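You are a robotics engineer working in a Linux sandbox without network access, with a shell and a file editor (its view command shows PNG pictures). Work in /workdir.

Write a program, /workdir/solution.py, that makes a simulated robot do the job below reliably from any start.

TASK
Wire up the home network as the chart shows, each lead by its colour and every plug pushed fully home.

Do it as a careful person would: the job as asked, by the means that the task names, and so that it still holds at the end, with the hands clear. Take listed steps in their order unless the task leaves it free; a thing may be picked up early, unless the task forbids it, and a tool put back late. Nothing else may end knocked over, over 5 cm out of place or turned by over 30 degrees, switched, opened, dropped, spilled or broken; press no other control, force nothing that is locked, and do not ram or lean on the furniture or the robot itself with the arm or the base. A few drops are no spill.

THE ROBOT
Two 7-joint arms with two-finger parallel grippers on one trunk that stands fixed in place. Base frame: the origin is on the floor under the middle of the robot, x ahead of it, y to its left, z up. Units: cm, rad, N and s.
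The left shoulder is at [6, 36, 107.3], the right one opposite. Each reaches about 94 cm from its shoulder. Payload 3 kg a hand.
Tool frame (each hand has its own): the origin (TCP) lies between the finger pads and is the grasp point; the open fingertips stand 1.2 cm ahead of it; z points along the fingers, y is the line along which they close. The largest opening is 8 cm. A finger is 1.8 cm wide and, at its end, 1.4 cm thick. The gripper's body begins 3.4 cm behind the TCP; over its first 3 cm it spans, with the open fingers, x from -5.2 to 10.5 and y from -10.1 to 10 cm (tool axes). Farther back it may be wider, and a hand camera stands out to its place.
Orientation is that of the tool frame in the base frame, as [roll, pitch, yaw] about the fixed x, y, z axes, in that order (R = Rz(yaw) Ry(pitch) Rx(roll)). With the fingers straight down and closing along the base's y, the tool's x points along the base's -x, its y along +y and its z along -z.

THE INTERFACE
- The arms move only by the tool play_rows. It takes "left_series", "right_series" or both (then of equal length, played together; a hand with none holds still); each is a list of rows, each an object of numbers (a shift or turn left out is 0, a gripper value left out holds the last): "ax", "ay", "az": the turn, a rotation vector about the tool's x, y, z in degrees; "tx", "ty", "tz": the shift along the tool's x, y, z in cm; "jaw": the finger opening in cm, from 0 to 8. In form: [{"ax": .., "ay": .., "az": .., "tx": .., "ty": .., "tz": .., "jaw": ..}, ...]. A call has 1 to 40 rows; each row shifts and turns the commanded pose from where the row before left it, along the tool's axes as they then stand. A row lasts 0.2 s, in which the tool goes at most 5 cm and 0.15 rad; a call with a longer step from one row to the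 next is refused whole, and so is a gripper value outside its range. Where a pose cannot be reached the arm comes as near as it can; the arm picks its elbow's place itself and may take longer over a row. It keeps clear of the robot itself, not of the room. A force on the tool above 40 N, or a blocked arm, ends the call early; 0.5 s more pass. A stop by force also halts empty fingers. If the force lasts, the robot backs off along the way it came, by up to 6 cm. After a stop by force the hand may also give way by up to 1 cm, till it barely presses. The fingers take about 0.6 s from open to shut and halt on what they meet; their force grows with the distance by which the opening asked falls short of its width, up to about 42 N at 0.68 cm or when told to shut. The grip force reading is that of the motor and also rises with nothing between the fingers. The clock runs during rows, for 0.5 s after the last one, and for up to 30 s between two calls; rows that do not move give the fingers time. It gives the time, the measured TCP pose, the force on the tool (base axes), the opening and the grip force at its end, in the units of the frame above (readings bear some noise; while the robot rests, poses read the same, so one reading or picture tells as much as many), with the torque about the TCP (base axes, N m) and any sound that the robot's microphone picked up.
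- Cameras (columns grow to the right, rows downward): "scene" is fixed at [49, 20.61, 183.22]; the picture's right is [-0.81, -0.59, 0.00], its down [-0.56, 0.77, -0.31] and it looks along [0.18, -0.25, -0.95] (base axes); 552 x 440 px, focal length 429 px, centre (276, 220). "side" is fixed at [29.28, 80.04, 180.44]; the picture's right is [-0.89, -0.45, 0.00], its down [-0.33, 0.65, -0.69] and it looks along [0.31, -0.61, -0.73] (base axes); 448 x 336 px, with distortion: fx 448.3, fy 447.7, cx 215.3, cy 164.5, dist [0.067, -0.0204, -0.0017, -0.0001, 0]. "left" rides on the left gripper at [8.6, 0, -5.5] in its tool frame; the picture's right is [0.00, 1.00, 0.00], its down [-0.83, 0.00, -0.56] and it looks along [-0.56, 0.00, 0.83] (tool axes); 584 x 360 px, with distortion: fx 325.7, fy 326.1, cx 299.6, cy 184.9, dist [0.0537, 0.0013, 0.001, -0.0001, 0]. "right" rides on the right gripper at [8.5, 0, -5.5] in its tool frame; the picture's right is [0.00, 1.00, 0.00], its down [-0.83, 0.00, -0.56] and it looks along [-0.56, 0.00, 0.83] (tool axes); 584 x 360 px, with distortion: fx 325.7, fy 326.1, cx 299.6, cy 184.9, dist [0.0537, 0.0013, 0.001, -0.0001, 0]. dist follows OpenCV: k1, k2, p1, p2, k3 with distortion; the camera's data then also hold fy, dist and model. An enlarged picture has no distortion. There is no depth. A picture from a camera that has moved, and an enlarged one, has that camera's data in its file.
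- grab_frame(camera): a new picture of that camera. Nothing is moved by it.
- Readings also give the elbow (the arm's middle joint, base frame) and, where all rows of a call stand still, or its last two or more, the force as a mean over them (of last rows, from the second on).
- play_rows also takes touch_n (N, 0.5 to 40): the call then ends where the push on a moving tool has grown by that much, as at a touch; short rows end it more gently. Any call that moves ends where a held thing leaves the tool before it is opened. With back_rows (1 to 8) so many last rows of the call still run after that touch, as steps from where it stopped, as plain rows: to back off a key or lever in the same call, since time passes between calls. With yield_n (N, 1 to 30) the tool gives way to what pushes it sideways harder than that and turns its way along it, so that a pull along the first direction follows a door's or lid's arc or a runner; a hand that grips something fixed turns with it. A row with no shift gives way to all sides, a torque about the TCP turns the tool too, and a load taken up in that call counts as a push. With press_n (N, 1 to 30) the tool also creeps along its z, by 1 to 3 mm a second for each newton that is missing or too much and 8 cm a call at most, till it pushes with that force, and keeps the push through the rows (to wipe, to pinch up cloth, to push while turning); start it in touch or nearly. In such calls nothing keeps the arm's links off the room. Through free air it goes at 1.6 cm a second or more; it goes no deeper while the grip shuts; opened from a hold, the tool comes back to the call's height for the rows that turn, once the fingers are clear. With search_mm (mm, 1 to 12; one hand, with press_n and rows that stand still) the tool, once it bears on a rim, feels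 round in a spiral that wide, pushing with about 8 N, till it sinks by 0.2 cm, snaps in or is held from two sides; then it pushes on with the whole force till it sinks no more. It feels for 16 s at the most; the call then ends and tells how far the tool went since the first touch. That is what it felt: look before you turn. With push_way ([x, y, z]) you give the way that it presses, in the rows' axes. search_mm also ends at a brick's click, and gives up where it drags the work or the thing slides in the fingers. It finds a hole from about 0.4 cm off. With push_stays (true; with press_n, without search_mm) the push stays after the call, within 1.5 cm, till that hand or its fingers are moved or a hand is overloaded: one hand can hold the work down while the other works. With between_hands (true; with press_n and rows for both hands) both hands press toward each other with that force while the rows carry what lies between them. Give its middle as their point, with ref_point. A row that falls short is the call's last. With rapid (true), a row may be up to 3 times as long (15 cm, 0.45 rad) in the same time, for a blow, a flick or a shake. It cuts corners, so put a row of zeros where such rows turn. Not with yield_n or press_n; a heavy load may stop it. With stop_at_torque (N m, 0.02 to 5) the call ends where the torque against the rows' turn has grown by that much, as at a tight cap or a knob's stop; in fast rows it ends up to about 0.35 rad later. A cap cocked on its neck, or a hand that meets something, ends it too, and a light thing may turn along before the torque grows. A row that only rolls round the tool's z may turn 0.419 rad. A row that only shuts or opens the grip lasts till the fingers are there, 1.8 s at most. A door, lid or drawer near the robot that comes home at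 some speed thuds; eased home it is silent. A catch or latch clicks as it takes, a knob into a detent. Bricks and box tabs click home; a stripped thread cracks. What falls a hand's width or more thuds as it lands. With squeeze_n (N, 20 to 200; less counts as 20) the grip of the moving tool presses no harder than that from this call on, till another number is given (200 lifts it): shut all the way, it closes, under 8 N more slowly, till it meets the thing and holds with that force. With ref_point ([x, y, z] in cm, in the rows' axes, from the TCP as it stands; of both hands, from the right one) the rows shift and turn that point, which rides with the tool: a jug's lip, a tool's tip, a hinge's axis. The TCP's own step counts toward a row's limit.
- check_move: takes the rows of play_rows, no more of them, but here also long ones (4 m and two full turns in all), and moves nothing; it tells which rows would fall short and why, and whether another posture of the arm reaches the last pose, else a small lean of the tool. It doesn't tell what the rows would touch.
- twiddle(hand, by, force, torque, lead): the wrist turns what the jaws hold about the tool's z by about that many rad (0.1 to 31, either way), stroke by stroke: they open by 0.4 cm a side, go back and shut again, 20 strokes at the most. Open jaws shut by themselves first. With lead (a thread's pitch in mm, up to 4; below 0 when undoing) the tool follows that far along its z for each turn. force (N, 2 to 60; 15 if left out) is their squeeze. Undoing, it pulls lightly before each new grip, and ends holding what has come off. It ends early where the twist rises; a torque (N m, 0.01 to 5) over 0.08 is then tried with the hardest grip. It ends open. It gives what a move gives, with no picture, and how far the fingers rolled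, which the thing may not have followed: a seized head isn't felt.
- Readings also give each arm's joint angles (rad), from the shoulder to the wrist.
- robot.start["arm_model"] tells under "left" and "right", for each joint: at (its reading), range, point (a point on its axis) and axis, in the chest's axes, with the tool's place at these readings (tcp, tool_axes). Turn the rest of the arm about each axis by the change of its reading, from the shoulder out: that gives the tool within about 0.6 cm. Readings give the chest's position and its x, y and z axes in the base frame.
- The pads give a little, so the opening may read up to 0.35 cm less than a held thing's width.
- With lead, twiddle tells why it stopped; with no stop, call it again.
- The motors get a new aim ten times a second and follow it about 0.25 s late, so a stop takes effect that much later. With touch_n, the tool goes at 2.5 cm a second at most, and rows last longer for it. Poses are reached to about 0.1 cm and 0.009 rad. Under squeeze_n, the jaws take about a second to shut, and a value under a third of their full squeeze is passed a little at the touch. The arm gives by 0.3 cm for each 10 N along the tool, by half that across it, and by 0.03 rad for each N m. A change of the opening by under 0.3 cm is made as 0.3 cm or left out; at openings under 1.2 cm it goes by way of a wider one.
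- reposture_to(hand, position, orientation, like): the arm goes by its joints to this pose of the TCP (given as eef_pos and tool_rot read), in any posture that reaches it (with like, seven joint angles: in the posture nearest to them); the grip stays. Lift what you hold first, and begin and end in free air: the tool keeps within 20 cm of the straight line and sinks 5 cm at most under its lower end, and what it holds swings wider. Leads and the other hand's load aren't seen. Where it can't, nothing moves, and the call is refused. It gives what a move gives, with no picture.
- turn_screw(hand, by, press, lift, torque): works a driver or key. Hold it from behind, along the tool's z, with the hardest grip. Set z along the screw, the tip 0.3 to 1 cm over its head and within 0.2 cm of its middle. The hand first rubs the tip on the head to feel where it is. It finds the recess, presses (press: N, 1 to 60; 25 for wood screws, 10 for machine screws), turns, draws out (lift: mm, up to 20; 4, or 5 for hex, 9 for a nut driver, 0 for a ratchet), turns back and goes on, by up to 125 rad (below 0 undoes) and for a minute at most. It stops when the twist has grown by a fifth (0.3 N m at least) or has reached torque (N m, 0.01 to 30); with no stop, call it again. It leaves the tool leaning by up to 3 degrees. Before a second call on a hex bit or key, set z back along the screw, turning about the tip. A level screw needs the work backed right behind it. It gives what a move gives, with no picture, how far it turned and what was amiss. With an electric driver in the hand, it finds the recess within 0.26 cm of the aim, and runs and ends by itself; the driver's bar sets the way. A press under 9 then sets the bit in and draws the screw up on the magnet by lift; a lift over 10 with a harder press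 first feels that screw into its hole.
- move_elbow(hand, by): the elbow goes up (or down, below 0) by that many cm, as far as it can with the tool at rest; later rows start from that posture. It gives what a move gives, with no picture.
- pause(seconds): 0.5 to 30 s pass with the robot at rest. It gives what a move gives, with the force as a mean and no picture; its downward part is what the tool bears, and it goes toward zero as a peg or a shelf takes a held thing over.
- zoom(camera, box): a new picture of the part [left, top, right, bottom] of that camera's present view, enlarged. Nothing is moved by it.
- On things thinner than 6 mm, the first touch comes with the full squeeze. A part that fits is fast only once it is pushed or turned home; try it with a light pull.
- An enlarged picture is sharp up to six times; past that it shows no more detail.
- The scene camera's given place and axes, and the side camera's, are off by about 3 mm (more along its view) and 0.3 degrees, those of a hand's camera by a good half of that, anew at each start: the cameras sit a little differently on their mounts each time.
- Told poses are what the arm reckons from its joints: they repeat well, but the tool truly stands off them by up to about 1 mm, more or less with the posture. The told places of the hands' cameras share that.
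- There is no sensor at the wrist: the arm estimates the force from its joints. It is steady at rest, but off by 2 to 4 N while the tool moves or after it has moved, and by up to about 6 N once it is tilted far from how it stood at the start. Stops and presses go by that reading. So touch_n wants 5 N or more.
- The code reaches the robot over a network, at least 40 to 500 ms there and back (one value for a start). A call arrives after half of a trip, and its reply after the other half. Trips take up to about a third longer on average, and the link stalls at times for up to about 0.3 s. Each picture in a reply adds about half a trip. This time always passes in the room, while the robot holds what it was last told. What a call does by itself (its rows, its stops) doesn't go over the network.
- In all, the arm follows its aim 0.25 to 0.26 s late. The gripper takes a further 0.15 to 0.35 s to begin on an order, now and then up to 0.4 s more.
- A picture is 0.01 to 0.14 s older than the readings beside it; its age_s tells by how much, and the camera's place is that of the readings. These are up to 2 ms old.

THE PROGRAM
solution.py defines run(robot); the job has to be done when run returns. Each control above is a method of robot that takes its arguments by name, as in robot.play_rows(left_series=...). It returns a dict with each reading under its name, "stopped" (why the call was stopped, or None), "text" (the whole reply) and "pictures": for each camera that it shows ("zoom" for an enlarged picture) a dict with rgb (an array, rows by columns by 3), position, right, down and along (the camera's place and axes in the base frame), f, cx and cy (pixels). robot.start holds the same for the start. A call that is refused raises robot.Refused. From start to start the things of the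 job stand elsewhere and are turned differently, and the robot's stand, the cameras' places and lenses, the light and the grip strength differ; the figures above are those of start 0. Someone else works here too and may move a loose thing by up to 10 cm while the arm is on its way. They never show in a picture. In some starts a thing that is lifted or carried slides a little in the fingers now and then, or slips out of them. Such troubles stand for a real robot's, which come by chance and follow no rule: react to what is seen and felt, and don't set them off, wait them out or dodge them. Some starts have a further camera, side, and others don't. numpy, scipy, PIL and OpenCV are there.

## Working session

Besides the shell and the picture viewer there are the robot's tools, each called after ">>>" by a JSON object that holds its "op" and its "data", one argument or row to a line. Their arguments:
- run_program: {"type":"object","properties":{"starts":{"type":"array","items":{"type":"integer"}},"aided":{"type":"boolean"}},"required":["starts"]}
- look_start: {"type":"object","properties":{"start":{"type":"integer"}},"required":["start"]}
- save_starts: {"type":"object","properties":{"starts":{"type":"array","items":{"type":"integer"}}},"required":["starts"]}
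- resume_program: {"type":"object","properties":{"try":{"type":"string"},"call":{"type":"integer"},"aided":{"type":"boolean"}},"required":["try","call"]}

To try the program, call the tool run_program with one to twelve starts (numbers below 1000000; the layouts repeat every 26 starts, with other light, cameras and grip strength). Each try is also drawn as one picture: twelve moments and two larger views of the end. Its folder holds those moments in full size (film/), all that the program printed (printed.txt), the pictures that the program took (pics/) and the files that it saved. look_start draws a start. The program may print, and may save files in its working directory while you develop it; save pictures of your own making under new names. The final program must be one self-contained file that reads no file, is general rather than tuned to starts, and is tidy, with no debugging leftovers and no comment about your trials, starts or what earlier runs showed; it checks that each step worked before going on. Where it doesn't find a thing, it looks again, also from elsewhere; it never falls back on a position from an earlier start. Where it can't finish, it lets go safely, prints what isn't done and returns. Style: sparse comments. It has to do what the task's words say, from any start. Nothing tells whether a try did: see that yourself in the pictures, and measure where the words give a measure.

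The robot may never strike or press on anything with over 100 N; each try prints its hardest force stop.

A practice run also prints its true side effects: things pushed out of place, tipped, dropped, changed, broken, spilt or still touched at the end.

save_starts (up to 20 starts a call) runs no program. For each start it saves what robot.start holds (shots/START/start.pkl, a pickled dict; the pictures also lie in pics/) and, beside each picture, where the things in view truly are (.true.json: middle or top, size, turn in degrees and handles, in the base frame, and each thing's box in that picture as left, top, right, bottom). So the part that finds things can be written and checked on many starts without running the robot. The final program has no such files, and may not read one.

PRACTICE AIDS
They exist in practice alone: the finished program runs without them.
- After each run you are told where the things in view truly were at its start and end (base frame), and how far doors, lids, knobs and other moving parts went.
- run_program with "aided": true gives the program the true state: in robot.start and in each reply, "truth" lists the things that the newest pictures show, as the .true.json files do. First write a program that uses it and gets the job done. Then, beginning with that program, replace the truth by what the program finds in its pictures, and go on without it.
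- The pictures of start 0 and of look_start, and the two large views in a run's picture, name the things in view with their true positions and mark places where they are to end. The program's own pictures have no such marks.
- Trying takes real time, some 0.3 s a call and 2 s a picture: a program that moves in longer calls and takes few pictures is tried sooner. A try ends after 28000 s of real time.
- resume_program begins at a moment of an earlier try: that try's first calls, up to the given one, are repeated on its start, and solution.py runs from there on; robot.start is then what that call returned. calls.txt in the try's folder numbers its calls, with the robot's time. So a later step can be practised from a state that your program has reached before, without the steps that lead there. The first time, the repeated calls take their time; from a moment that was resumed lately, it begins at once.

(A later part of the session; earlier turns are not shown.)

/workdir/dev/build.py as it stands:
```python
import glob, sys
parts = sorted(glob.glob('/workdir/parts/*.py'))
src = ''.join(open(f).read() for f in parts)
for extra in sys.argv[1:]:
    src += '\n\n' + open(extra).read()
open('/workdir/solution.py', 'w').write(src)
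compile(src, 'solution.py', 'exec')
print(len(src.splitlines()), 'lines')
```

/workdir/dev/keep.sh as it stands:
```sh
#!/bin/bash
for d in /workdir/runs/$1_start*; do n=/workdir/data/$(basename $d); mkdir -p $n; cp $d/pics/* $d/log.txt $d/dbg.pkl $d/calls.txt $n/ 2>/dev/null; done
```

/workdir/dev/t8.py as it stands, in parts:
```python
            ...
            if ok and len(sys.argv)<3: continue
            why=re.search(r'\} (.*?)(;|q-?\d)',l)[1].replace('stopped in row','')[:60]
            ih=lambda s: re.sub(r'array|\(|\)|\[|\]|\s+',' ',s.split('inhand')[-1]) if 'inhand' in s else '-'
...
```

>>> {"op": "run_program", "data": {
  "starts": [63,64,66,67,68,69,70,71,72,75,76],
  "aided": true
}}

```text
start 63: the program ran to its end; ended at 711 s after 386 calls; force stops 0; side effects: none; picture: runs/023_start63/film.png
truly, at the start (base frame, cm): red lead middle [70.0, 11.5, 74.3]; red plug middle [74.7, 30.1, 74.6], turned -10.0 degrees; red plug middle [67.9, -7.6, 74.6], turned 170.0 degrees; black lead middle [50.8, 4.9, 74.1]; black plug middle [53.9, 24.0, 74.6], turned 1.0 degrees; black plug middle [54.7, -14.2, 74.6], turned -179.0 degrees; yellow lead middle [70.9, 22.3, 74.4]; yellow plug middle [78.7, 40.0, 74.6], turned -18.0 degrees; yellow plug middle [66.7, 3.4, 74.6], turned 162.0 degrees; blue lead middle [75.0, -38.3, 74.3]; blue plug middle [71.8, -18.8, 74.6], turned 16.0 degrees; blue plug middle [82.1, -56.0, 74.6], turned -164.0 degrees; green lead middle [56.1, -22.1, 74.3]; green plug middle [57.9, -2.3, 74.6], turned 5.0 degrees; green plug middle [61.5, -40.7, 74.6], turned -175.0 degrees
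truly, at the end (base frame, cm): red lead middle [66.9, 19.1, 76.2]; red plug middle [76.6, 27.3, 78.2], turned -90.0 degrees; red plug middle [76.6, 11.7, 78.2], turned -90.0 degrees; black lead middle [67.0, 8.9, 76.6]; black plug middle [76.6, 21.7, 78.2], turned -89.0 degrees; black plug middle [76.6, -3.7, 78.3], turned -90.0 degrees; yellow lead middle [69.4, 2.8, 77.4]; yellow plug middle [76.8, 5.3, 78.2], turned -91.0 degrees; yellow plug middle [76.8, -8.9, 78.2], turned -91.0 degrees; blue lead middle [67.2, -23.2, 76.1]; blue plug middle [76.8, -14.1, 78.2], turned -90.0 degrees; blue plug middle [76.8, -30.5, 78.2], turned -90.0 degrees; green lead middle [66.7, -32.4, 76.2]; green plug middle [76.8, -19.3, 78.2], turned -90.0 degrees; green plug middle [76.8, -44.5, 78.2], turned -90.0 degrees
 yel3 blu~ Q red~ blu6 blu~ blu8 yel5 red0+ red2++ gre9 gre7 bla1 bla4 real 954

start 64: the program ran to its end; ended at 1062 s after 564 calls; force stops 0; side effects: none; picture: runs/023_start64/film.png
truly, at the start (base frame, cm): red lead middle [74.5, 24.9, 74.3]; red plug middle [77.1, 43.9, 74.6], turned -4.0 degrees; red plug middle [74.6, 5.7, 74.6], turned 176.0 degrees; black lead middle [71.8, 22.0, 74.4]; black plug middle [70.4, 41.2, 74.6], turned -8.0 degrees; black plug middle [64.9, 3.3, 74.6], turned 172.0 degrees; yellow lead middle [62.2, 15.7, 74.3]; yellow plug middle [68.9, 33.9, 74.6], turned -15.0 degrees; yellow plug middle [58.9, -3.4, 74.6], turned 165.0 degrees; blue lead middle [64.8, -29.6, 74.4]; blue plug middle [57.5, -11.5, 74.6], turned 34.0 degrees; blue plug middle [73.8, -46.9, 74.6], turned -161.0 degrees; green lead middle [59.7, -27.3, 74.3]; green plug middle [67.5, -9.5, 74.6], turned -8.0 degrees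; green plug middle [60.1, -46.7, 74.6], turned 171.0 degrees
truly, at the end (base frame, cm): red lead middle [66.8, 24.4, 76.1]; red plug middle [76.6, 32.3, 78.2], turned -90.0 degrees; red plug middle [76.6, 16.7, 78.2], turned -90.0 degrees; black lead middle [73.6, 17.2, 77.9]; black plug middle [76.6, 26.7, 78.3], turned -163.0 degrees; black plug middle [76.6, 1.4, 78.2], turned -93.0 degrees; yellow lead middle [66.6, 3.2, 76.2]; yellow plug middle [76.8, 10.3, 78.2], turned -89.0 degrees; yellow plug middle [76.8, -3.9, 78.2], turned -91.0 degrees; blue lead middle [66.7, -17.3, 76.2]; blue plug middle [76.8, -9.1, 78.2], turned -89.0 degrees; blue plug middle [76.8, -25.5, 78.2], turned -90.0 degrees; green lead middle [66.7, -27.0, 76.0]; green plug middle [76.8, -14.3, 78.2], turned -90.0 degrees; green plug middle [76.8, -39.5, 78.2], turned -90.0 degrees
 red0 red~ blu~ bla4 bla~ red~ bla~ red2 bla~ yel5 yel~ yel3+ gre9 gre7 blu6 blu~ blu8 bla~ bla~ bla1+ real 1438

start 66: the program ran to its end; ended at 813 s after 484 calls; force stops 0; side effects: none; picture: runs/023_start66/film.png
truly, at the start (base frame, cm): red lead middle [60.7, 12.2, 74.3]; red plug middle [55.9, 30.7, 74.6], turned 18.0 degrees; red plug middle [68.0, -5.5, 74.6], turned -162.0 degrees; black lead middle [71.1, 26.8, 74.4]; black plug middle [74.6, 45.5, 74.6], turned 0.0 degrees; black plug middle [75.3, 8.3, 74.6], turned -179.0 degrees; yellow lead middle [72.9, 9.3, 74.3]; yellow plug middle [74.3, 28.5, 74.6], turned 4.0 degrees; yellow plug middle [75.2, -9.8, 74.6], turned -179.0 degrees; blue lead middle [63.5, -19.5, 74.3]; blue plug middle [59.7, -0.5, 74.6], turned 17.0 degrees; blue plug middle [71.2, -37.3, 74.6], turned -163.0 degrees;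 green lead middle [59.7, -33.8, 74.4]; green plug middle [65.1, -14.9, 74.6], turned -4.0 degrees; green plug middle [62.2, -53.4, 74.6], turned 176.0 degrees
truly, at the end (base frame, cm): red lead middle [66.8, 24.3, 76.2]; red plug middle [76.6, 32.3, 78.2], turned -89.0 degrees; red plug middle [76.6, 16.7, 78.2], turned -88.0 degrees; black lead middle [67.1, 14.1, 76.1]; black plug middle [76.6, 26.7, 78.2], turned -89.0 degrees; black plug middle [76.6, 1.4, 78.2], turned -91.0 degrees; yellow lead middle [66.7, 3.1, 76.2]; yellow plug middle [76.7, 10.4, 78.3], turned -91.0 degrees; yellow plug middle [76.8, -3.9, 78.2], turned -90.0 degrees; blue lead middle [66.8, -17.5, 76.1]; blue plug middle [76.8, -9.1, 78.2], turned -89.0 degrees; blue plug middle [76.8, -25.5, 78.2], turned -90.0 degrees; green lead middle [66.7, -26.9, 76.2]; green plug middle [76.8, -14.3, 78.2], turned -90.0 degrees; green plug middle [76.8, -39.5, 78.2], turned -90.0 degrees
 yel~ bla1 yel~ bla4 blu6 blu~ blu8 red0 gre9 gre~ gre7 yel~ red2 yel5 yel~ yel~ yel3 real 1131

start 67: the program ran to its end; ended at 1023 s after 613 calls; force stops 0; side effects: none; picture: runs/023_start67/film.png
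truly, at the start (base frame, cm): red lead middle [75.0, 12.8, 74.3]; red plug middle [77.9, 31.7, 74.6], turned -5.0 degrees; red plug middle [74.7, -6.4, 74.6], turned 175.0 degrees; black lead middle [62.3, -3.2, 74.4]; black plug middle [68.4, 15.0, 74.6], turned 0.0 degrees; black plug middle [62.6, -22.4, 74.6], turned 173.0 degrees; yellow lead middle [67.0, 11.0, 74.3]; yellow plug middle [69.4, 30.2, 74.6], turned -2.0 degrees; yellow plug middle [68.4, -8.3, 74.6], turned 179.0 degrees; blue lead middle [69.5, -35.9, 74.3]; blue plug middle [73.3, -16.9, 74.6], turned -5.0 degrees; blue plug middle [69.7, -55.3, 74.6], turned 175.0 degrees; green lead middle [66.5, -46.4, 74.4]; green plug middle [73.8, -28.1, 74.6], turned -11.0 degrees; green plug middle [67.1, -66.1, 74.6], turned 170.0 degrees
truly, at the end (base frame, cm): red lead middle [67.1, 15.9, 76.6]; red plug middle [76.6, 22.3, 78.2], turned -91.0 degrees; red plug middle [76.5, 6.7, 78.1], turned 39.0 degrees; black lead middle [67.1, 4.0, 76.0]; black plug middle [76.6, 16.7, 78.2], turned -90.0 degrees; black plug middle [76.6, -8.6, 78.2], turned -92.0 degrees; yellow lead middle [66.7, -6.1, 76.1]; yellow plug middle [76.7, 0.4, 78.2], turned -92.0 degrees; yellow plug middle [76.8, -13.9, 78.3], turned -90.0 degrees; blue lead middle [66.8, -27.4, 76.1]; blue plug middle [76.8, -19.1, 78.2], turned -89.0 degrees; blue plug middle [76.8, -35.5, 78.2], turned -90.0 degrees; green lead middle [66.7, -36.8, 76.1]; green plug middle [76.8, -24.3, 78.2], turned -90.0 degrees; green plug middle [76.8, -49.5, 78.2], turned -90.0 degrees
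 red~ blu~ gre~ yel~ bla4+ yel3 red0 red~ yel~ bla1 red~ yel5 red~ blu6 blu8 gre7 gre9 red~ red~ red~ red~ red2 real 1436

start 68: the program ran to its end; ended at 820 s after 519 calls; force stops 0; side effects: none; picture: runs/023_start68/film.png
truly, at the start (base frame, cm): red lead middle [72.9, 22.2, 74.3]; red plug middle [76.7, 41.0, 74.6], turned -7.0 degrees; red plug middle [71.7, 3.1, 74.6], turned 172.0 degrees; black lead middle [55.4, 19.2, 74.4]; black plug middle [54.3, 38.9, 74.6], turned 13.0 degrees; black plug middle [62.4, 0.9, 74.6], turned -170.0 degrees; yellow lead middle [60.1, 18.2, 74.3]; yellow plug middle [67.4, 36.2, 74.6], turned -16.0 degrees; yellow plug middle [55.6, -0.6, 74.6], turned 159.0 degrees; blue lead middle [72.8, -29.1, 74.3]; blue plug middle [74.7, -9.7, 74.6], turned 0.0 degrees; blue plug middle [74.8, -48.3, 74.6], turned -180.0 degrees; green lead middle [59.8, -30.6, 74.3]; green plug middle [66.5, -12.0, 74.6], turned -8.0 degrees; green plug middle [61.1, -50.2, 74.6], turned 172.0 degrees
truly, at the end (base frame, cm): red lead middle [69.0, 20.2, 77.8]; red plug middle [76.6, 32.2, 78.2], turned -87.0 degrees; red plug middle [76.6, 16.6, 78.2], turned -87.0 degrees; black lead middle [69.4, 11.5, 76.9]; black plug middle [76.6, 26.7, 78.2], turned -90.0 degrees; black plug middle [76.6, 1.3, 78.1], turned -90.0 degrees; yellow lead middle [66.8, 4.3, 76.3]; yellow plug middle [76.7, 10.3, 78.3], turned -90.0 degrees; yellow plug middle [76.8, -3.9, 78.2], turned -90.0 degrees; blue lead middle [66.7, -17.5, 76.3]; blue plug middle [76.8, -9.1, 78.2], turned -90.0 degrees; blue plug middle [76.8, -25.5, 78.3], turned -90.0 degrees; green lead middle [66.7, -26.9, 76.1]; green plug middle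 [76.8, -14.3, 78.2], turned -89.0 degrees; green plug middle [76.8, -39.5, 78.2], turned -90.0 degrees
 red0 blu~ red~ blu~ red~ red2 yel5++!plug gre7 gre9 bla4+ bla~ bla1 blu6 blu~ blu~ blu8 yel5 yel3 real 1210

start 69: the program ran to its end; ended at 676 s after 415 calls; force stops 0; side effects: none; picture: runs/023_start69/film.png
truly, at the start (base frame, cm): red lead middle [67.0, 16.4, 74.3]; red plug middle [70.0, 35.3, 74.6], turned -5.0 degrees; red plug middle [66.7, -2.8, 74.6], turned 175.0 degrees; black lead middle [62.4, 25.0, 74.3]; black plug middle [70.9, 42.5, 74.6], turned -15.0 degrees; black plug middle [60.8, 5.6, 74.6], turned 165.0 degrees; yellow lead middle [55.2, 12.6, 74.3]; yellow plug middle [58.2, 31.7, 74.6], turned -4.0 degrees; yellow plug middle [55.7, -6.8, 74.6], turned 176.0 degrees; blue lead middle [64.3, -25.0, 74.3]; blue plug middle [71.2, -6.9, 74.6], turned -15.0 degrees; blue plug middle [61.1, -44.1, 74.6], turned 165.0 degrees; green lead middle [68.2, -34.2, 74.3]; green plug middle [64.2, -15.0, 74.6], turned -2.0 degrees; green plug middle [63.0, -53.6, 74.6], turned 178.0 degrees
truly, at the end (base frame, cm): red lead middle [66.7, 24.7, 76.3]; red plug middle [76.5, 32.3, 78.2], turned -90.0 degrees; red plug middle [76.6, 16.8, 78.2], turned -91.0 degrees; black lead middle [67.1, 14.0, 76.1]; black plug middle [76.6, 26.7, 78.3], turned -89.0 degrees; black plug middle [76.6, 1.4, 78.2], turned -91.0 degrees; yellow lead middle [66.6, 3.2, 76.1]; yellow plug middle [76.8, 10.3, 78.2], turned -90.0 degrees; yellow plug middle [76.8, -3.9, 78.2], turned -91.0 degrees; blue lead middle [66.8, -17.3, 76.1]; blue plug middle [76.8, -9.1, 78.2], turned -90.0 degrees; blue plug middle [76.8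, -25.5, 78.2], turned -90.0 degrees; green lead middle [72.9, -27.5, 75.9]; green plug middle [76.8, -14.3, 78.2], turned -90.0 degrees; green plug middle [76.8, -39.5, 78.2], turned -90.0 degrees
 gre9 gre7 red2+ red0 blu~ bla4 bla~ bla1 blu6!take!tip yel5 yel3+ blu6 blu8!plug blu8 real 884

start 70: the program ran to its end; ended at 758 s after 395 calls; force stops 0; side effects: none; picture: runs/023_start70/film.png
truly, at the start (base frame, cm): red lead middle [70.8, 17.5, 74.3]; red plug middle [71.9, 36.7, 74.6], turned 1.0 degrees; red plug middle [72.3, -1.6, 74.6], turned -179.0 degrees; black lead middle [59.3, 7.8, 74.3]; black plug middle [62.7, 27.0, 74.6], turned 1.0 degrees; black plug middle [63.0, -11.3, 74.6], turned -180.0 degrees; yellow lead middle [56.0, 6.8, 74.3]; yellow plug middle [56.4, 26.2, 74.6], turned 4.0 degrees; yellow plug middle [59.2, -12.3, 74.6], turned -176.0 degrees; blue lead middle [67.0, -38.2, 74.3]; blue plug middle [69.1, -18.9, 74.6], turned 0.0 degrees; blue plug middle [68.8, -57.5, 74.6], turned 179.0 degrees; green lead middle [59.2, -28.7, 74.3]; green plug middle [66.9, -10.6, 74.6], turned -11.0 degrees; green plug middle [59.3, -48.4, 74.6], turned 169.0 degrees
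truly, at the end (base frame, cm): red lead middle [66.8, 19.0, 76.4]; red plug middle [76.6, 27.3, 78.2], turned -90.0 degrees; red plug middle [76.5, 11.7, 78.2], turned -89.0 degrees; black lead middle [67.0, 9.1, 76.3]; black plug middle [76.6, 21.7, 78.3], turned -90.0 degrees; black plug middle [76.6, -3.6, 78.2], turned -92.0 degrees; yellow lead middle [66.6, -1.8, 76.2]; yellow plug middle [76.8, 5.3, 78.2], turned -90.0 degrees; yellow plug middle [76.8, -8.9, 78.2], turned -91.0 degrees; blue lead middle [66.7, -22.4, 76.2]; blue plug middle [76.8, -14.1, 78.2], turned -89.0 degrees; blue plug middle [76.8, -30.5, 78.2], turned -90.0 degrees; green lead middle [66.7, -31.8, 76.1]; green plug middle [76.8, -19.3, 78.2], turned -90.0 degrees; green plug middle [76.8, -44.5, 78.2], turned -91.0 degrees
 red0 red~ blu8 blu6 red2+ gre9 gre~ gre7 bla4+ bla1++!plug bla1 yel5 yel3 real 1040

start 71: the program ran to its end; ended at 739 s after 413 calls; force stops 0; side effects: none; picture: runs/023_start71/film.png
truly, at the start (base frame, cm): red lead middle [71.9, 20.7, 74.3]; red plug middle [73.0, 39.8, 74.6], turned 1.0 degrees; red plug middle [73.4, 1.6, 74.6], turned -179.0 degrees; black lead middle [51.5, 8.3, 74.2]; black plug middle [56.0, 27.2, 74.6], turned -3.0 degrees; black plug middle [54.0, -11.0, 74.6], turned 177.0 degrees; yellow lead middle [66.6, 20.9, 74.3]; yellow plug middle [67.3, 40.3, 74.6], turned 3.0 degrees; yellow plug middle [69.4, 1.8, 74.6], turned -177.0 degrees; blue lead middle [67.8, -28.2, 74.3]; blue plug middle [69.0, -8.8, 74.6], turned 2.0 degrees; blue plug middle [70.5, -47.4, 74.6], turned -178.0 degrees; green lead middle [58.1, -26.9, 74.3]; green plug middle [64.8, -8.3, 74.6], turned -8.0 degrees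; green plug middle [59.4, -46.5, 74.6], turned 172.0 degrees
truly, at the end (base frame, cm): red lead middle [66.8, 24.6, 76.1]; red plug middle [76.6, 32.3, 78.2], turned -90.0 degrees; red plug middle [76.6, 16.7, 78.2], turned -90.0 degrees; black lead middle [67.0, 14.1, 76.5]; black plug middle [76.6, 26.7, 78.2], turned -89.0 degrees; black plug middle [76.6, 1.3, 78.2], turned -90.0 degrees; yellow lead middle [72.6, -2.0, 78.3]; yellow plug middle [76.8, 10.2, 78.2], turned -89.0 degrees; yellow plug middle [76.8, -3.9, 78.2], turned -89.0 degrees; blue lead middle [66.7, -17.5, 76.2]; blue plug middle [76.8, -9.1, 78.2], turned -90.0 degrees; blue plug middle [76.8, -25.5, 78.2], turned -90.0 degrees; green lead middle [66.7, -26.9, 76.1]; green plug middle [76.8, -14.3, 78.2], turned -90.0 degrees; green plug middle [76.8, -39.4, 78.2], turned -92.0 degrees
 red0+ blu~ red~ red2 yel3 yel5 gre9 gre7 blu6 blu~ blu~ blu8 bla1 bla4 real 1024

start 72: the program ran to its end; ended at 842 s after 476 calls; force stops 0; side effects: none; picture: runs/023_start72/film.png
truly, at the start (base frame, cm): red lead middle [61.1, 8.4, 74.3]; red plug middle [57.8, 27.3, 74.6], turned 14.0 degrees; red plug middle [66.9, -9.8, 74.6], turned -166.0 degrees; black lead middle [70.1, 7.8, 74.3]; black plug middle [69.9, 26.9, 74.6], turned 1.0 degrees; black plug middle [70.3, -11.3, 74.6], turned -179.0 degrees; yellow lead middle [66.3, 16.6, 74.3]; yellow plug middle [66.9, 36.0, 74.6], turned 4.0 degrees; yellow plug middle [69.3, -2.6, 74.6], turned -176.0 degrees; blue lead middle [63.7, -32.7, 74.3]; blue plug middle [59.2, -13.8, 74.6], turned 18.0 degrees; blue plug middle [71.1, -50.5, 74.6], turned -162.0 degrees; green lead middle [61.1, -41.2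, 74.3]; green plug middle [60.3, -21.5, 74.6], turned 14.0 degrees; green plug middle [69.6, -59.0, 74.6], turned -166.0 degrees
truly, at the end (base frame, cm): red lead middle [67.0, 18.7, 76.0]; red plug middle [76.6, 27.3, 78.2], turned -89.0 degrees; red plug middle [76.6, 11.7, 78.2], turned -89.0 degrees; black lead middle [68.4, 9.5, 76.5]; black plug middle [76.6, 21.7, 78.2], turned -89.0 degrees; black plug middle [76.5, -3.7, 78.2], turned -89.0 degrees; yellow lead middle [69.0, 2.8, 77.0]; yellow plug middle [76.8, 5.4, 78.2], turned -91.0 degrees; yellow plug middle [76.8, -8.8, 78.2], turned -92.0 degrees; blue lead middle [67.6, -19.1, 77.1]; blue plug middle [76.8, -14.0, 78.2], turned -91.0 degrees; blue plug middle [76.8, -30.4, 78.2], turned -92.0 degrees; green lead middle [66.6, -31.9, 76.2]; green plug middle [76.8, -19.3, 78.2], turned -90.0 degrees; green plug middle [76.8, -44.4, 78.2], turned -92.0 degrees
 bla~ bla~ yel3 yel5 blu~ red0 red2+ blu6 blu8 gre9 gre7 bla4!plug bla~ Q bla1++ bla~ bla4 real 1345

start 75: the program ran to its end; ended at 819 s after 458 calls; force stops 0; side effects: none; picture: runs/023_start75/film.png
truly, at the start (base frame, cm): red lead middle [73.5, 17.3, 74.3]; red plug middle [75.8, 36.3, 74.6], turned -3.0 degrees; red plug middle [73.8, -1.9, 74.6], turned 177.0 degrees; black lead middle [57.0, 20.4, 74.3]; black plug middle [65.2, 38.0, 74.6], turned -14.0 degrees; black plug middle [55.7, 1.0, 74.6], turned 166.0 degrees; yellow lead middle [70.4, 25.4, 74.3]; yellow plug middle [75.9, 44.0, 74.6], turned -11.0 degrees; yellow plug middle [68.5, 6.1, 74.6], turned 169.0 degrees; blue lead middle [67.6, -25.8, 74.3]; blue plug middle [70.1, -6.6, 74.6], turned -2.0 degrees; blue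 plug middle [69.0, -45.2, 74.6], turned 178.0 degrees; green lead middle [55.6, -28.5, 74.3]; green plug middle [63.2, -10.4, 74.6], turned -11.0 degrees; green plug middle [55.9, -48.3, 74.6], turned 169.0 degrees
truly, at the end (base frame, cm): red lead middle [66.8, 24.7, 76.5]; red plug middle [76.6, 32.3, 78.2], turned -90.0 degrees; red plug middle [76.6, 16.8, 78.3], turned -91.0 degrees; black lead middle [67.1, 14.0, 76.3]; black plug middle [76.6, 26.7, 78.2], turned -90.0 degrees; black plug middle [76.6, 1.3, 78.3], turned -90.0 degrees; yellow lead middle [66.6, 2.5, 76.1]; yellow plug middle [76.7, 10.3, 78.2], turned -90.0 degrees; yellow plug middle [76.8, -3.8, 78.2], turned -92.0 degrees; blue lead middle [66.7, -17.3, 76.2]; blue plug middle [76.8, -9.1, 78.2], turned -89.0 degrees; blue plug middle [76.8, -25.5, 78.2], turned -90.0 degrees; green lead middle [66.7, -27.0, 76.1]; green plug middle [76.8, -14.3, 78.2], turned -90.0 degrees; green plug middle [76.8, -39.5, 78.2], turned -90.0 degrees
 red~ yel3 yel~ yel5 red~ blu~ blu6+ blu8 bla1 bla~ bla4 gre9 Q gre~ gre7 red0 red2+ real 1094

start 76: the program ran to its end; ended at 739 s after 475 calls; force stops 0; side effects: none; picture: runs/023_start76/film.png
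truly, at the start (base frame, cm): red lead middle [70.7, 11.1, 74.3]; red plug middle [70.4, 30.2, 74.6], turned 5.0 degrees; red plug middle [73.6, -7.9, 74.6], turned -175.0 degrees; black lead middle [58.7, 8.6, 74.3]; black plug middle [61.0, 27.9, 74.6], turned 4.0 degrees; black plug middle [63.5, -10.3, 74.6], turned -176.0 degrees; yellow lead middle [66.6, 19.0, 74.3]; yellow plug middle [68.0, 38.4, 74.6], turned 1.0 degrees; yellow plug middle [68.7, -0.2, 74.6], turned -179.0 degrees; blue lead middle [67.3, -33.4, 74.3]; blue plug middle [69.6, -14.1, 74.6], turned -1.0 degrees; blue plug middle [69.1, -52.7, 74.6], turned 179.0 degrees; green lead middle [62.4, -42.0, 74.7]; green plug middle [61.0, -22.3, 74.6], turned 15.0 degrees; green plug middle [71.1, -59.6, 74.6], turned -165.0 degrees
truly, at the end (base frame, cm): red lead middle [66.8, 20.5, 76.9]; red plug middle [76.6, 27.4, 78.2], turned -93.0 degrees; red plug middle [76.6, 11.7, 78.3], turned -90.0 degrees; black lead middle [67.5, 7.6, 76.1]; black plug middle [76.6, 21.7, 78.2], turned -88.0 degrees; black plug middle [76.6, -3.7, 78.2], turned -90.0 degrees; yellow lead middle [67.4, 1.2, 76.5]; yellow plug middle [76.8, 5.3, 78.2], turned -91.0 degrees; yellow plug middle [76.8, -8.8, 78.2], turned -91.0 degrees; blue lead middle [66.7, -22.2, 76.2]; blue plug middle [76.8, -14.1, 78.2], turned -89.0 degrees; blue plug middle [76.8, -30.4, 78.3], turned -91.0 degrees; green lead middle [66.8, -32.1, 76.5]; green plug middle [76.8, -19.3, 78.2], turned -89.0 degrees; green plug middle [76.8, -44.4, 78.2], turned -91.0 degrees
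 red~ blu~ yel3 gre9 gre~ gre7+ blu6 blu~ blu8 bla1 bla4 red~ red0 yel5 red~ Q red2 real 1059
```

```bash
cd /workdir; bash dev/keep.sh 023; python3 dev/summ.py 023 | cut -c1-260; grep -l -i "thud" data/02[23]_*/log.txt; grep -h -i "thud" data/02[23]_*/log.txt | cut -c1-200 | head; for s in 68 69 70 72; do echo == $s; grep -B12 -A2 "PLUGIN False" data/023_start$s/log.txt | grep -v -E "TEXT|PUSHED" | sed -E 's/ +/ /g; s/stopped in row//; s/\((left|right) hand\)//; s/array//g; s/ t[0-9]+ / /; s/ q-?[0-9.,-]+$//' | cut -c1-170 | tail -11; done
```

```text
63 r954  0:yel3 2:blu~ Q 4:red~ 6:blu6 8:blu~ 10:blu8 12:yel5 14:red0+ 16:red2++ 18:gre9 20:gre7 22:bla1 24:bla4
64 r1438  0:red0 2:red~ 4:blu~ 6:bla4 8:bla~[snag] 10:red~ 12:bla~ 14:red2 16:bla~ 18:yel5 20:yel~ 22:yel3+ 24:gre9 26:gre7 28:blu6 30:blu~ 32:blu8 34:bla~[snag] 36:bla~ 38:bla1+
66 r1131  0:yel~ 2:bla1 4:yel~ 6:bla4 8:blu6 10:blu~ 12:blu8 14:red0 16:gre9 18:gre~ 20:gre7 22:yel~ 24:red2 26:yel5 28:yel~ 30:yel~ 32:yel3[s]
67 r1435  0:red~ 2:blu~ 4:gre~ 6:yel~ 8:bla4+ 10:yel3 12:red0 14:red~ 16:yel~ 18:bla1 20:red~ 22:yel5 24:red~ 26:blu6 28:blu8 30:gre7 32:gre9 34:red~ 36:red~ 38:red~ 40:red~ 42:red2
68 r1210  0:red0 2:blu= 4:red~ 6:blu~ 8:red~ 10:red2 12:yel5++!P 14:gre7 16:gre9 18:bla4+ 20:bla~ 22:bla1 24:blu6 26:blu~ 28:blu~ 30:blu8 32:yel5 34:yel3
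69 r884  0:gre9 2:gre7 4:red2+ 6:red0 8:blu~ 10:bla4 12:bla~ 14:bla1 16:blu6!T!tip 18:yel5 20:yel3+ 22:blu6 24:blu8[slip]!P 26:blu8
70 r1040  0:red0 2:red~ 4:blu8 6:blu6 8:red2+ 10:gre9 12:gre~ 14:gre7 16:bla4+ 18:bla1++!P 20:bla1 22:yel5 24:yel3
71 r1024  0:red0+ 2:blu~ 4:red~ 6:red2 8:yel3 10:yel5 12:gre9 14:gre7 16:blu6 18:blu~ 20:blu~ 22:blu8 24:bla1 26:bla4
72 r1345  0:bla~ 2:bla~ 4:yel3 6:yel5 8:blu~ 10:red0 12:red2+ 14:blu6 16:blu8 18:gre9 20:gre7 22:bla4[snag]!P[snag] 24:bla~ Q 26:bla1++ 28:bla~ 30:bla4
75 r1093  0:red~ 2:yel3 4:yel~ 6:yel5 8:red~ 10:blu~ 12:blu6+ 14:blu8 16:bla1 18:bla~ 20:bla4 22:gre9 Q 24:gre~ 26:gre7 28:red0 30:red2+
76 r1059  0:red~ 2:blu~ 4:yel3 6:gre9 8:gre~ 10:gre7+ 12:blu6 14:blu~ 16:blu8 18:bla1 20:bla4 22:red~ 24:red0 26:yel5[s] 28:red~[snag] Q 30:red2
== 68
 #195 l 5 [ -4.03 -36.4 5.06 0.11 24.81 0.09] w 1.38 F [-0. 2. -1.] {'touch_n': 8}
 #196 l 5 [ -2.72 -36.17 5.28 0.63 22.23 0.21] w 1.38 F [0. 2. 2.] {'press_n': 28, 'search_mm': 4}  5 : it sank and bears again, or is held from two sides; the commanded 
 #197 l 36 [ -2.59 -36.18 5.3 0.74 21.2 0.49] w 1.38 F [-3. 4. 3.] {'touch_n': 36}  20 : the force on the tool changed
 #198 l 7 [ -5.82 -36.42 4.99 -0.07 24.92 0.09] w 1.38 F [ 1. 1. -2.]
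 #199 l 5 [ -4.06 -36.35 5.07 0.06 25.21 -0.21] w 1.38 F [ 1. 2. -2.] {'touch_n': 8}
 #200 l 5 [ -2.52 -36.13 5.25 -0.07 22.4 0.21] w 1.38 F [1. 2. 1.] {'press_n': 28, 'search_mm': 8}  5 : it sank and bears again, or is held from two sides; the commanded 
 #201 l 14 [ -2.36 -36.14 5.28 -0. 21.31 0.32] w 1.38 F [-4. 5. 2.] {'touch_n': 36}  9 : the force on the tool changed
 #202 l 7 [ -5.8 -36.41 4.98 -0.07 24.81 0.21] w 1.38 F [ 2. 2. -1.]
 PLUGIN False
 #203 inhand [('yellow', ([ -5.15, -36.43, 3.73]), ([ 0.65, -0.03, -1.25]), 0.0, 103)]
 REST [-19. -36.33 2.05 -38.5 22.08 0. ]
== 69
 CONFIRM blue direct port8 right cost3.2 [-18.4 -67.5 1.6 -97.4 27.4] open3.1 behind0.0 flip0
 #368 r 5 [-18.46 -67.53 3.75 -97.61 27.22 0.09] w 3.13 F [ 2. -0. 0.]
 #369 r 5 [-18.37 -67.48 2. -97.15 27.39 -0.32] w 3.13 F [ 3. -0. 0.] {'touch_n': 8}
 #370 r 11 [-18.35 -67.48 1.41 -97.27 27.39 -0.09] w 3.13 F [ 3. 0. -0.] {'touch_n': 6}  9 : the force on the tool changed
 #371 r 2 [-18.44 -67.59 1.49 -97.27 27.33 -0.09] w 3.13 F [4. 1. 0.]
 #372 r 1 [-18.44 -67.59 1.49 -97.27 27.39 -0.09] w 1.41 F [4. 1. 0.]
 TAKE True
 #373 r 15 [-13.23 -63.35 8.08 -55.27 12.38 -0.44] w 0.0 F [ 1. -0. 0.]  14 : the held thing left the tool; the commanded pose is now the measured one
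 PLUGIN False
 #374 inhand []
 LETGO
== 70
 #288 l 5 [-3.61 -5.63 5.09 -0.22 20. 0.21] w 1.11 F [-0. -1. -1.] {'touch_n': 8}
 #289 l 5 [-2.54 -5.39 4.55 -1.66 18.39 0.03] w 1.11 F [-3. -2. -1.] {'press_n': 28, 'search_mm': 4}  5 : it sank and bears again, or is held from two sides; the commande
 #290 l 36 [-2.54 -5.4 4.56 -1.66 18.11 0.21] w 1.11 F [-6. -2. 1.] {'touch_n': 32.7}  16 : the force on the tool changed
 #291 l 7 [-5.5 -5.59 5.03 0.06 20.17 -0.26] w 1.11 F [-0. -2. 0.]
 #292 l 5 [-3.63 -5.61 5.04 -0.05 20.63 -0.02] w 1.11 F [-0. -1. 0.] {'touch_n': 8}
 #293 l 5 [-2.55 -5.47 4.66 -0.22 17.3 0.49] w 1.11 F [-2. -2. 1.] {'press_n': 28, 'search_mm': 8}  5 : it sank and bears again, or is held from two sides; the commanded 
 #294 l 14 [-2.55 -5.48 4.69 -0.22 16.73 0.72] w 1.11 F [-5. -2. 3.] {'touch_n': 34.5}  8 : the force on the tool changed
 #295 l 6 [-5.46 -5.56 4.96 0.06 20.17 -0.09] w 1.11 F [-1. -2. -1.]
 PLUGIN False
 #296 inhand [('black', ([-4.86, -5.61, 4.02]), ([ 0.6 , -0.05, -0.94]), 0.0, 106)]
 REST [-13. -7.23 1.92 32.1 8.45 0. ]
== 72
 near 23 #338 r827 [0, 2, 3, 5, 6, 7, 8, 9] bla(-14,-52,0.7 h-76 p-4 m0.05 ERR 0.4,-0.1,0.0,4,4) 
 CONFIRM black direct port4 right cost7.0 [-14.8 -50.6 1.6 -76.3 -4. ] open2.3 behind0.0 flip0
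 #342 r 7 [-14.81 -50.59 3.77 -76.01 -3.78 0.03] w 2.3 F [1. 1. 1.]
 #343 r 6 [-14.8 -50.61 1.67 -76.58 -4.18 -0.09] w 2.32 F [1. 1. 3.] {'touch_n': 8}
 #344 r 1 [-14.83 -50.62 1.66 -76.58 -4.13 -0.21] w 1.12 F [-0. 2. 4.]
 TAKE True
 #345 r 12 [-10.29 -39.84 7.95 -34.7 -1.6 0.21] w 1.12 F [-1. 1. 0.] {'touch_n': 9}
 #346 r 11 [ -7.42 -34.39 7.78 -10.98 -0.29 -0.38] w 1.12 F [ 2. -4. -0.] {'touch_n': 9}  4 : the force on the tool changed
 PLUGIN False
 #347 inhand [('black', ([ -6.23, -34.66, 6.82]), ([ 1.19, -0.27, -0.96]), -11.0, 95)]
 REST [-19. -43.09 1.86 -26.71 -4.01 0. ]
```

```bash
cd /workdir; python3 dev/build.py; python3 - <<'E'
import ast,re,collections
s=open('solution.py').read(); t=ast.parse(s)
names=collections.Counter(re.findall(r'[A-Za-z_]\w*',s))
defs=[n.name for n in ast.walk(t) if isinstance(n,(ast.FunctionDef,ast.ClassDef))]+[x.id for n in t.body if isinstance(n,ast.Assign) for a in n.targets for x in ast.walk(a) if isinstance(x,ast.Name)]+[a.asname or a.name for n in t.body if isinstance(n,(ast.Import,ast.ImportFrom)) for a in n.names]
print('unused',[d for d in defs if names[d]<2])
for f in ast.walk(t):
    if isinstance(f,ast.FunctionDef):
        used={n.id for n in ast.walk(f) if isinstance(n,ast.Name) and isinstance(n.ctx,ast.Load)}
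        st={n.id for n in ast.walk(f) if isinstance(n,ast.Name) and isinstance(n.ctx,ast.Store)}|{a.arg for a in f.args.args}
        u=st-used-{'_','self'}
        if u: print(f.name,u)
attrs=collections.Counter(n.attr for n in ast.walk(t) if isinstance(n,ast.Attribute) and isinstance(n.ctx,ast.Load))
print('attrs never read',{n.attr for n in ast.walk(t) if isinstance(n,ast.Attribute) and isinstance(n.ctx,ast.Store) and not attrs[n.attr]})
L=s.splitlines(); print(len(L),'lines; >130:',sum(len(l)>130 for l in L),'max',max(map(len,L)),'docstrings',s.count('"""')//2,'comments',sum(l.strip().startswith('#') for l in L),'functions',sum(isinstance(n,ast.FunctionDef) for n in ast.walk(t)))
for i,l in enumerate(L,1):
    if len(l)>130: print(i,len(l),l.strip()[:150])
E
grep -n -E "truth|open\(|pickle|print\(" solution.py
```

```text
1473 lines
unused ['run', '__matmul__', 'shifted']
attrs never read set()
1473 lines; >130: 12 max 139 docstrings 87 comments 7 functions 144
467 136 left, right = (port[1] + side * (8 + table_end(views, np.linspace(-front * X, -X, 60) + (port[1] + 8 * side) * Y, side * Y, 22))
567 134 ends, near = view.project(plug.point(np.r_[-shape.body - np.linspace(0.2, BOOT + 0.6, 8), np.linspace(0.4, shape.nose - 0.3, 3)]))
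704 135 distinct = [plug for i, plug in enumerate(plugs) if all(np.linalg.norm(plug.middle - p.middle) > 1.5 for p in anchors + plugs[:i])]
856 136 """Both arms and their cameras, with poses in the world frame. clicks counts plugs heard snapping in, less those that popped out."""
921 139 self.reading = self.robot.reposture_to(hand=hand, position=goal.origin.tolist(), like=self.robot.start[hand + '_joint angles'],
1008 134 cost = 0.01 * stretch + 0.25 * beyond(stretch, 74) + 0.06 * beyond(twist, 100) + 0.08 * beyond(-SIDES[hand] * wrist[:, 1], 42)
1087 133 xs, ys, shares = lattice(np.arange(-24, -9, 1.0), grip.pose[1] + np.arange(-24, 25, 1.5), (0.35, 0.55, 0.8)).reshape(-1, 3).T
1105 134 cost = (self.strain(grip.hand, poses) + np.minimum(*(self.strain(h, later) + self.strain(h, seat) for h in HANDS)).clip(0, 12)
1134 133 path = [changed(start, z=level), changed(start, x=min(start[0], -12) if draw_back else start[0], z=level, tilt=tilts[0]),
1287 133 path = [above] if abs(rig.pose(hand)[3] - pose[3]) < 20 else planner.passage(rig.pose(hand), above, above[2], hand_points(8))
1418 134 """Forgets plugs that have come out. One that popped may still sit in its port, so plugs are redone till the sounds add up."""
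1435 137 rig.move({hand: [changed(rig.pose(hand), z=max(rig.pose(hand)[2], 22), tilt=0)] for hand in HANDS}, jaws=dict.fromkeys(HANDS, 8))
1459:        print(f'Not done, because {trouble}. Ports still to be plugged, counted from the left:',
```

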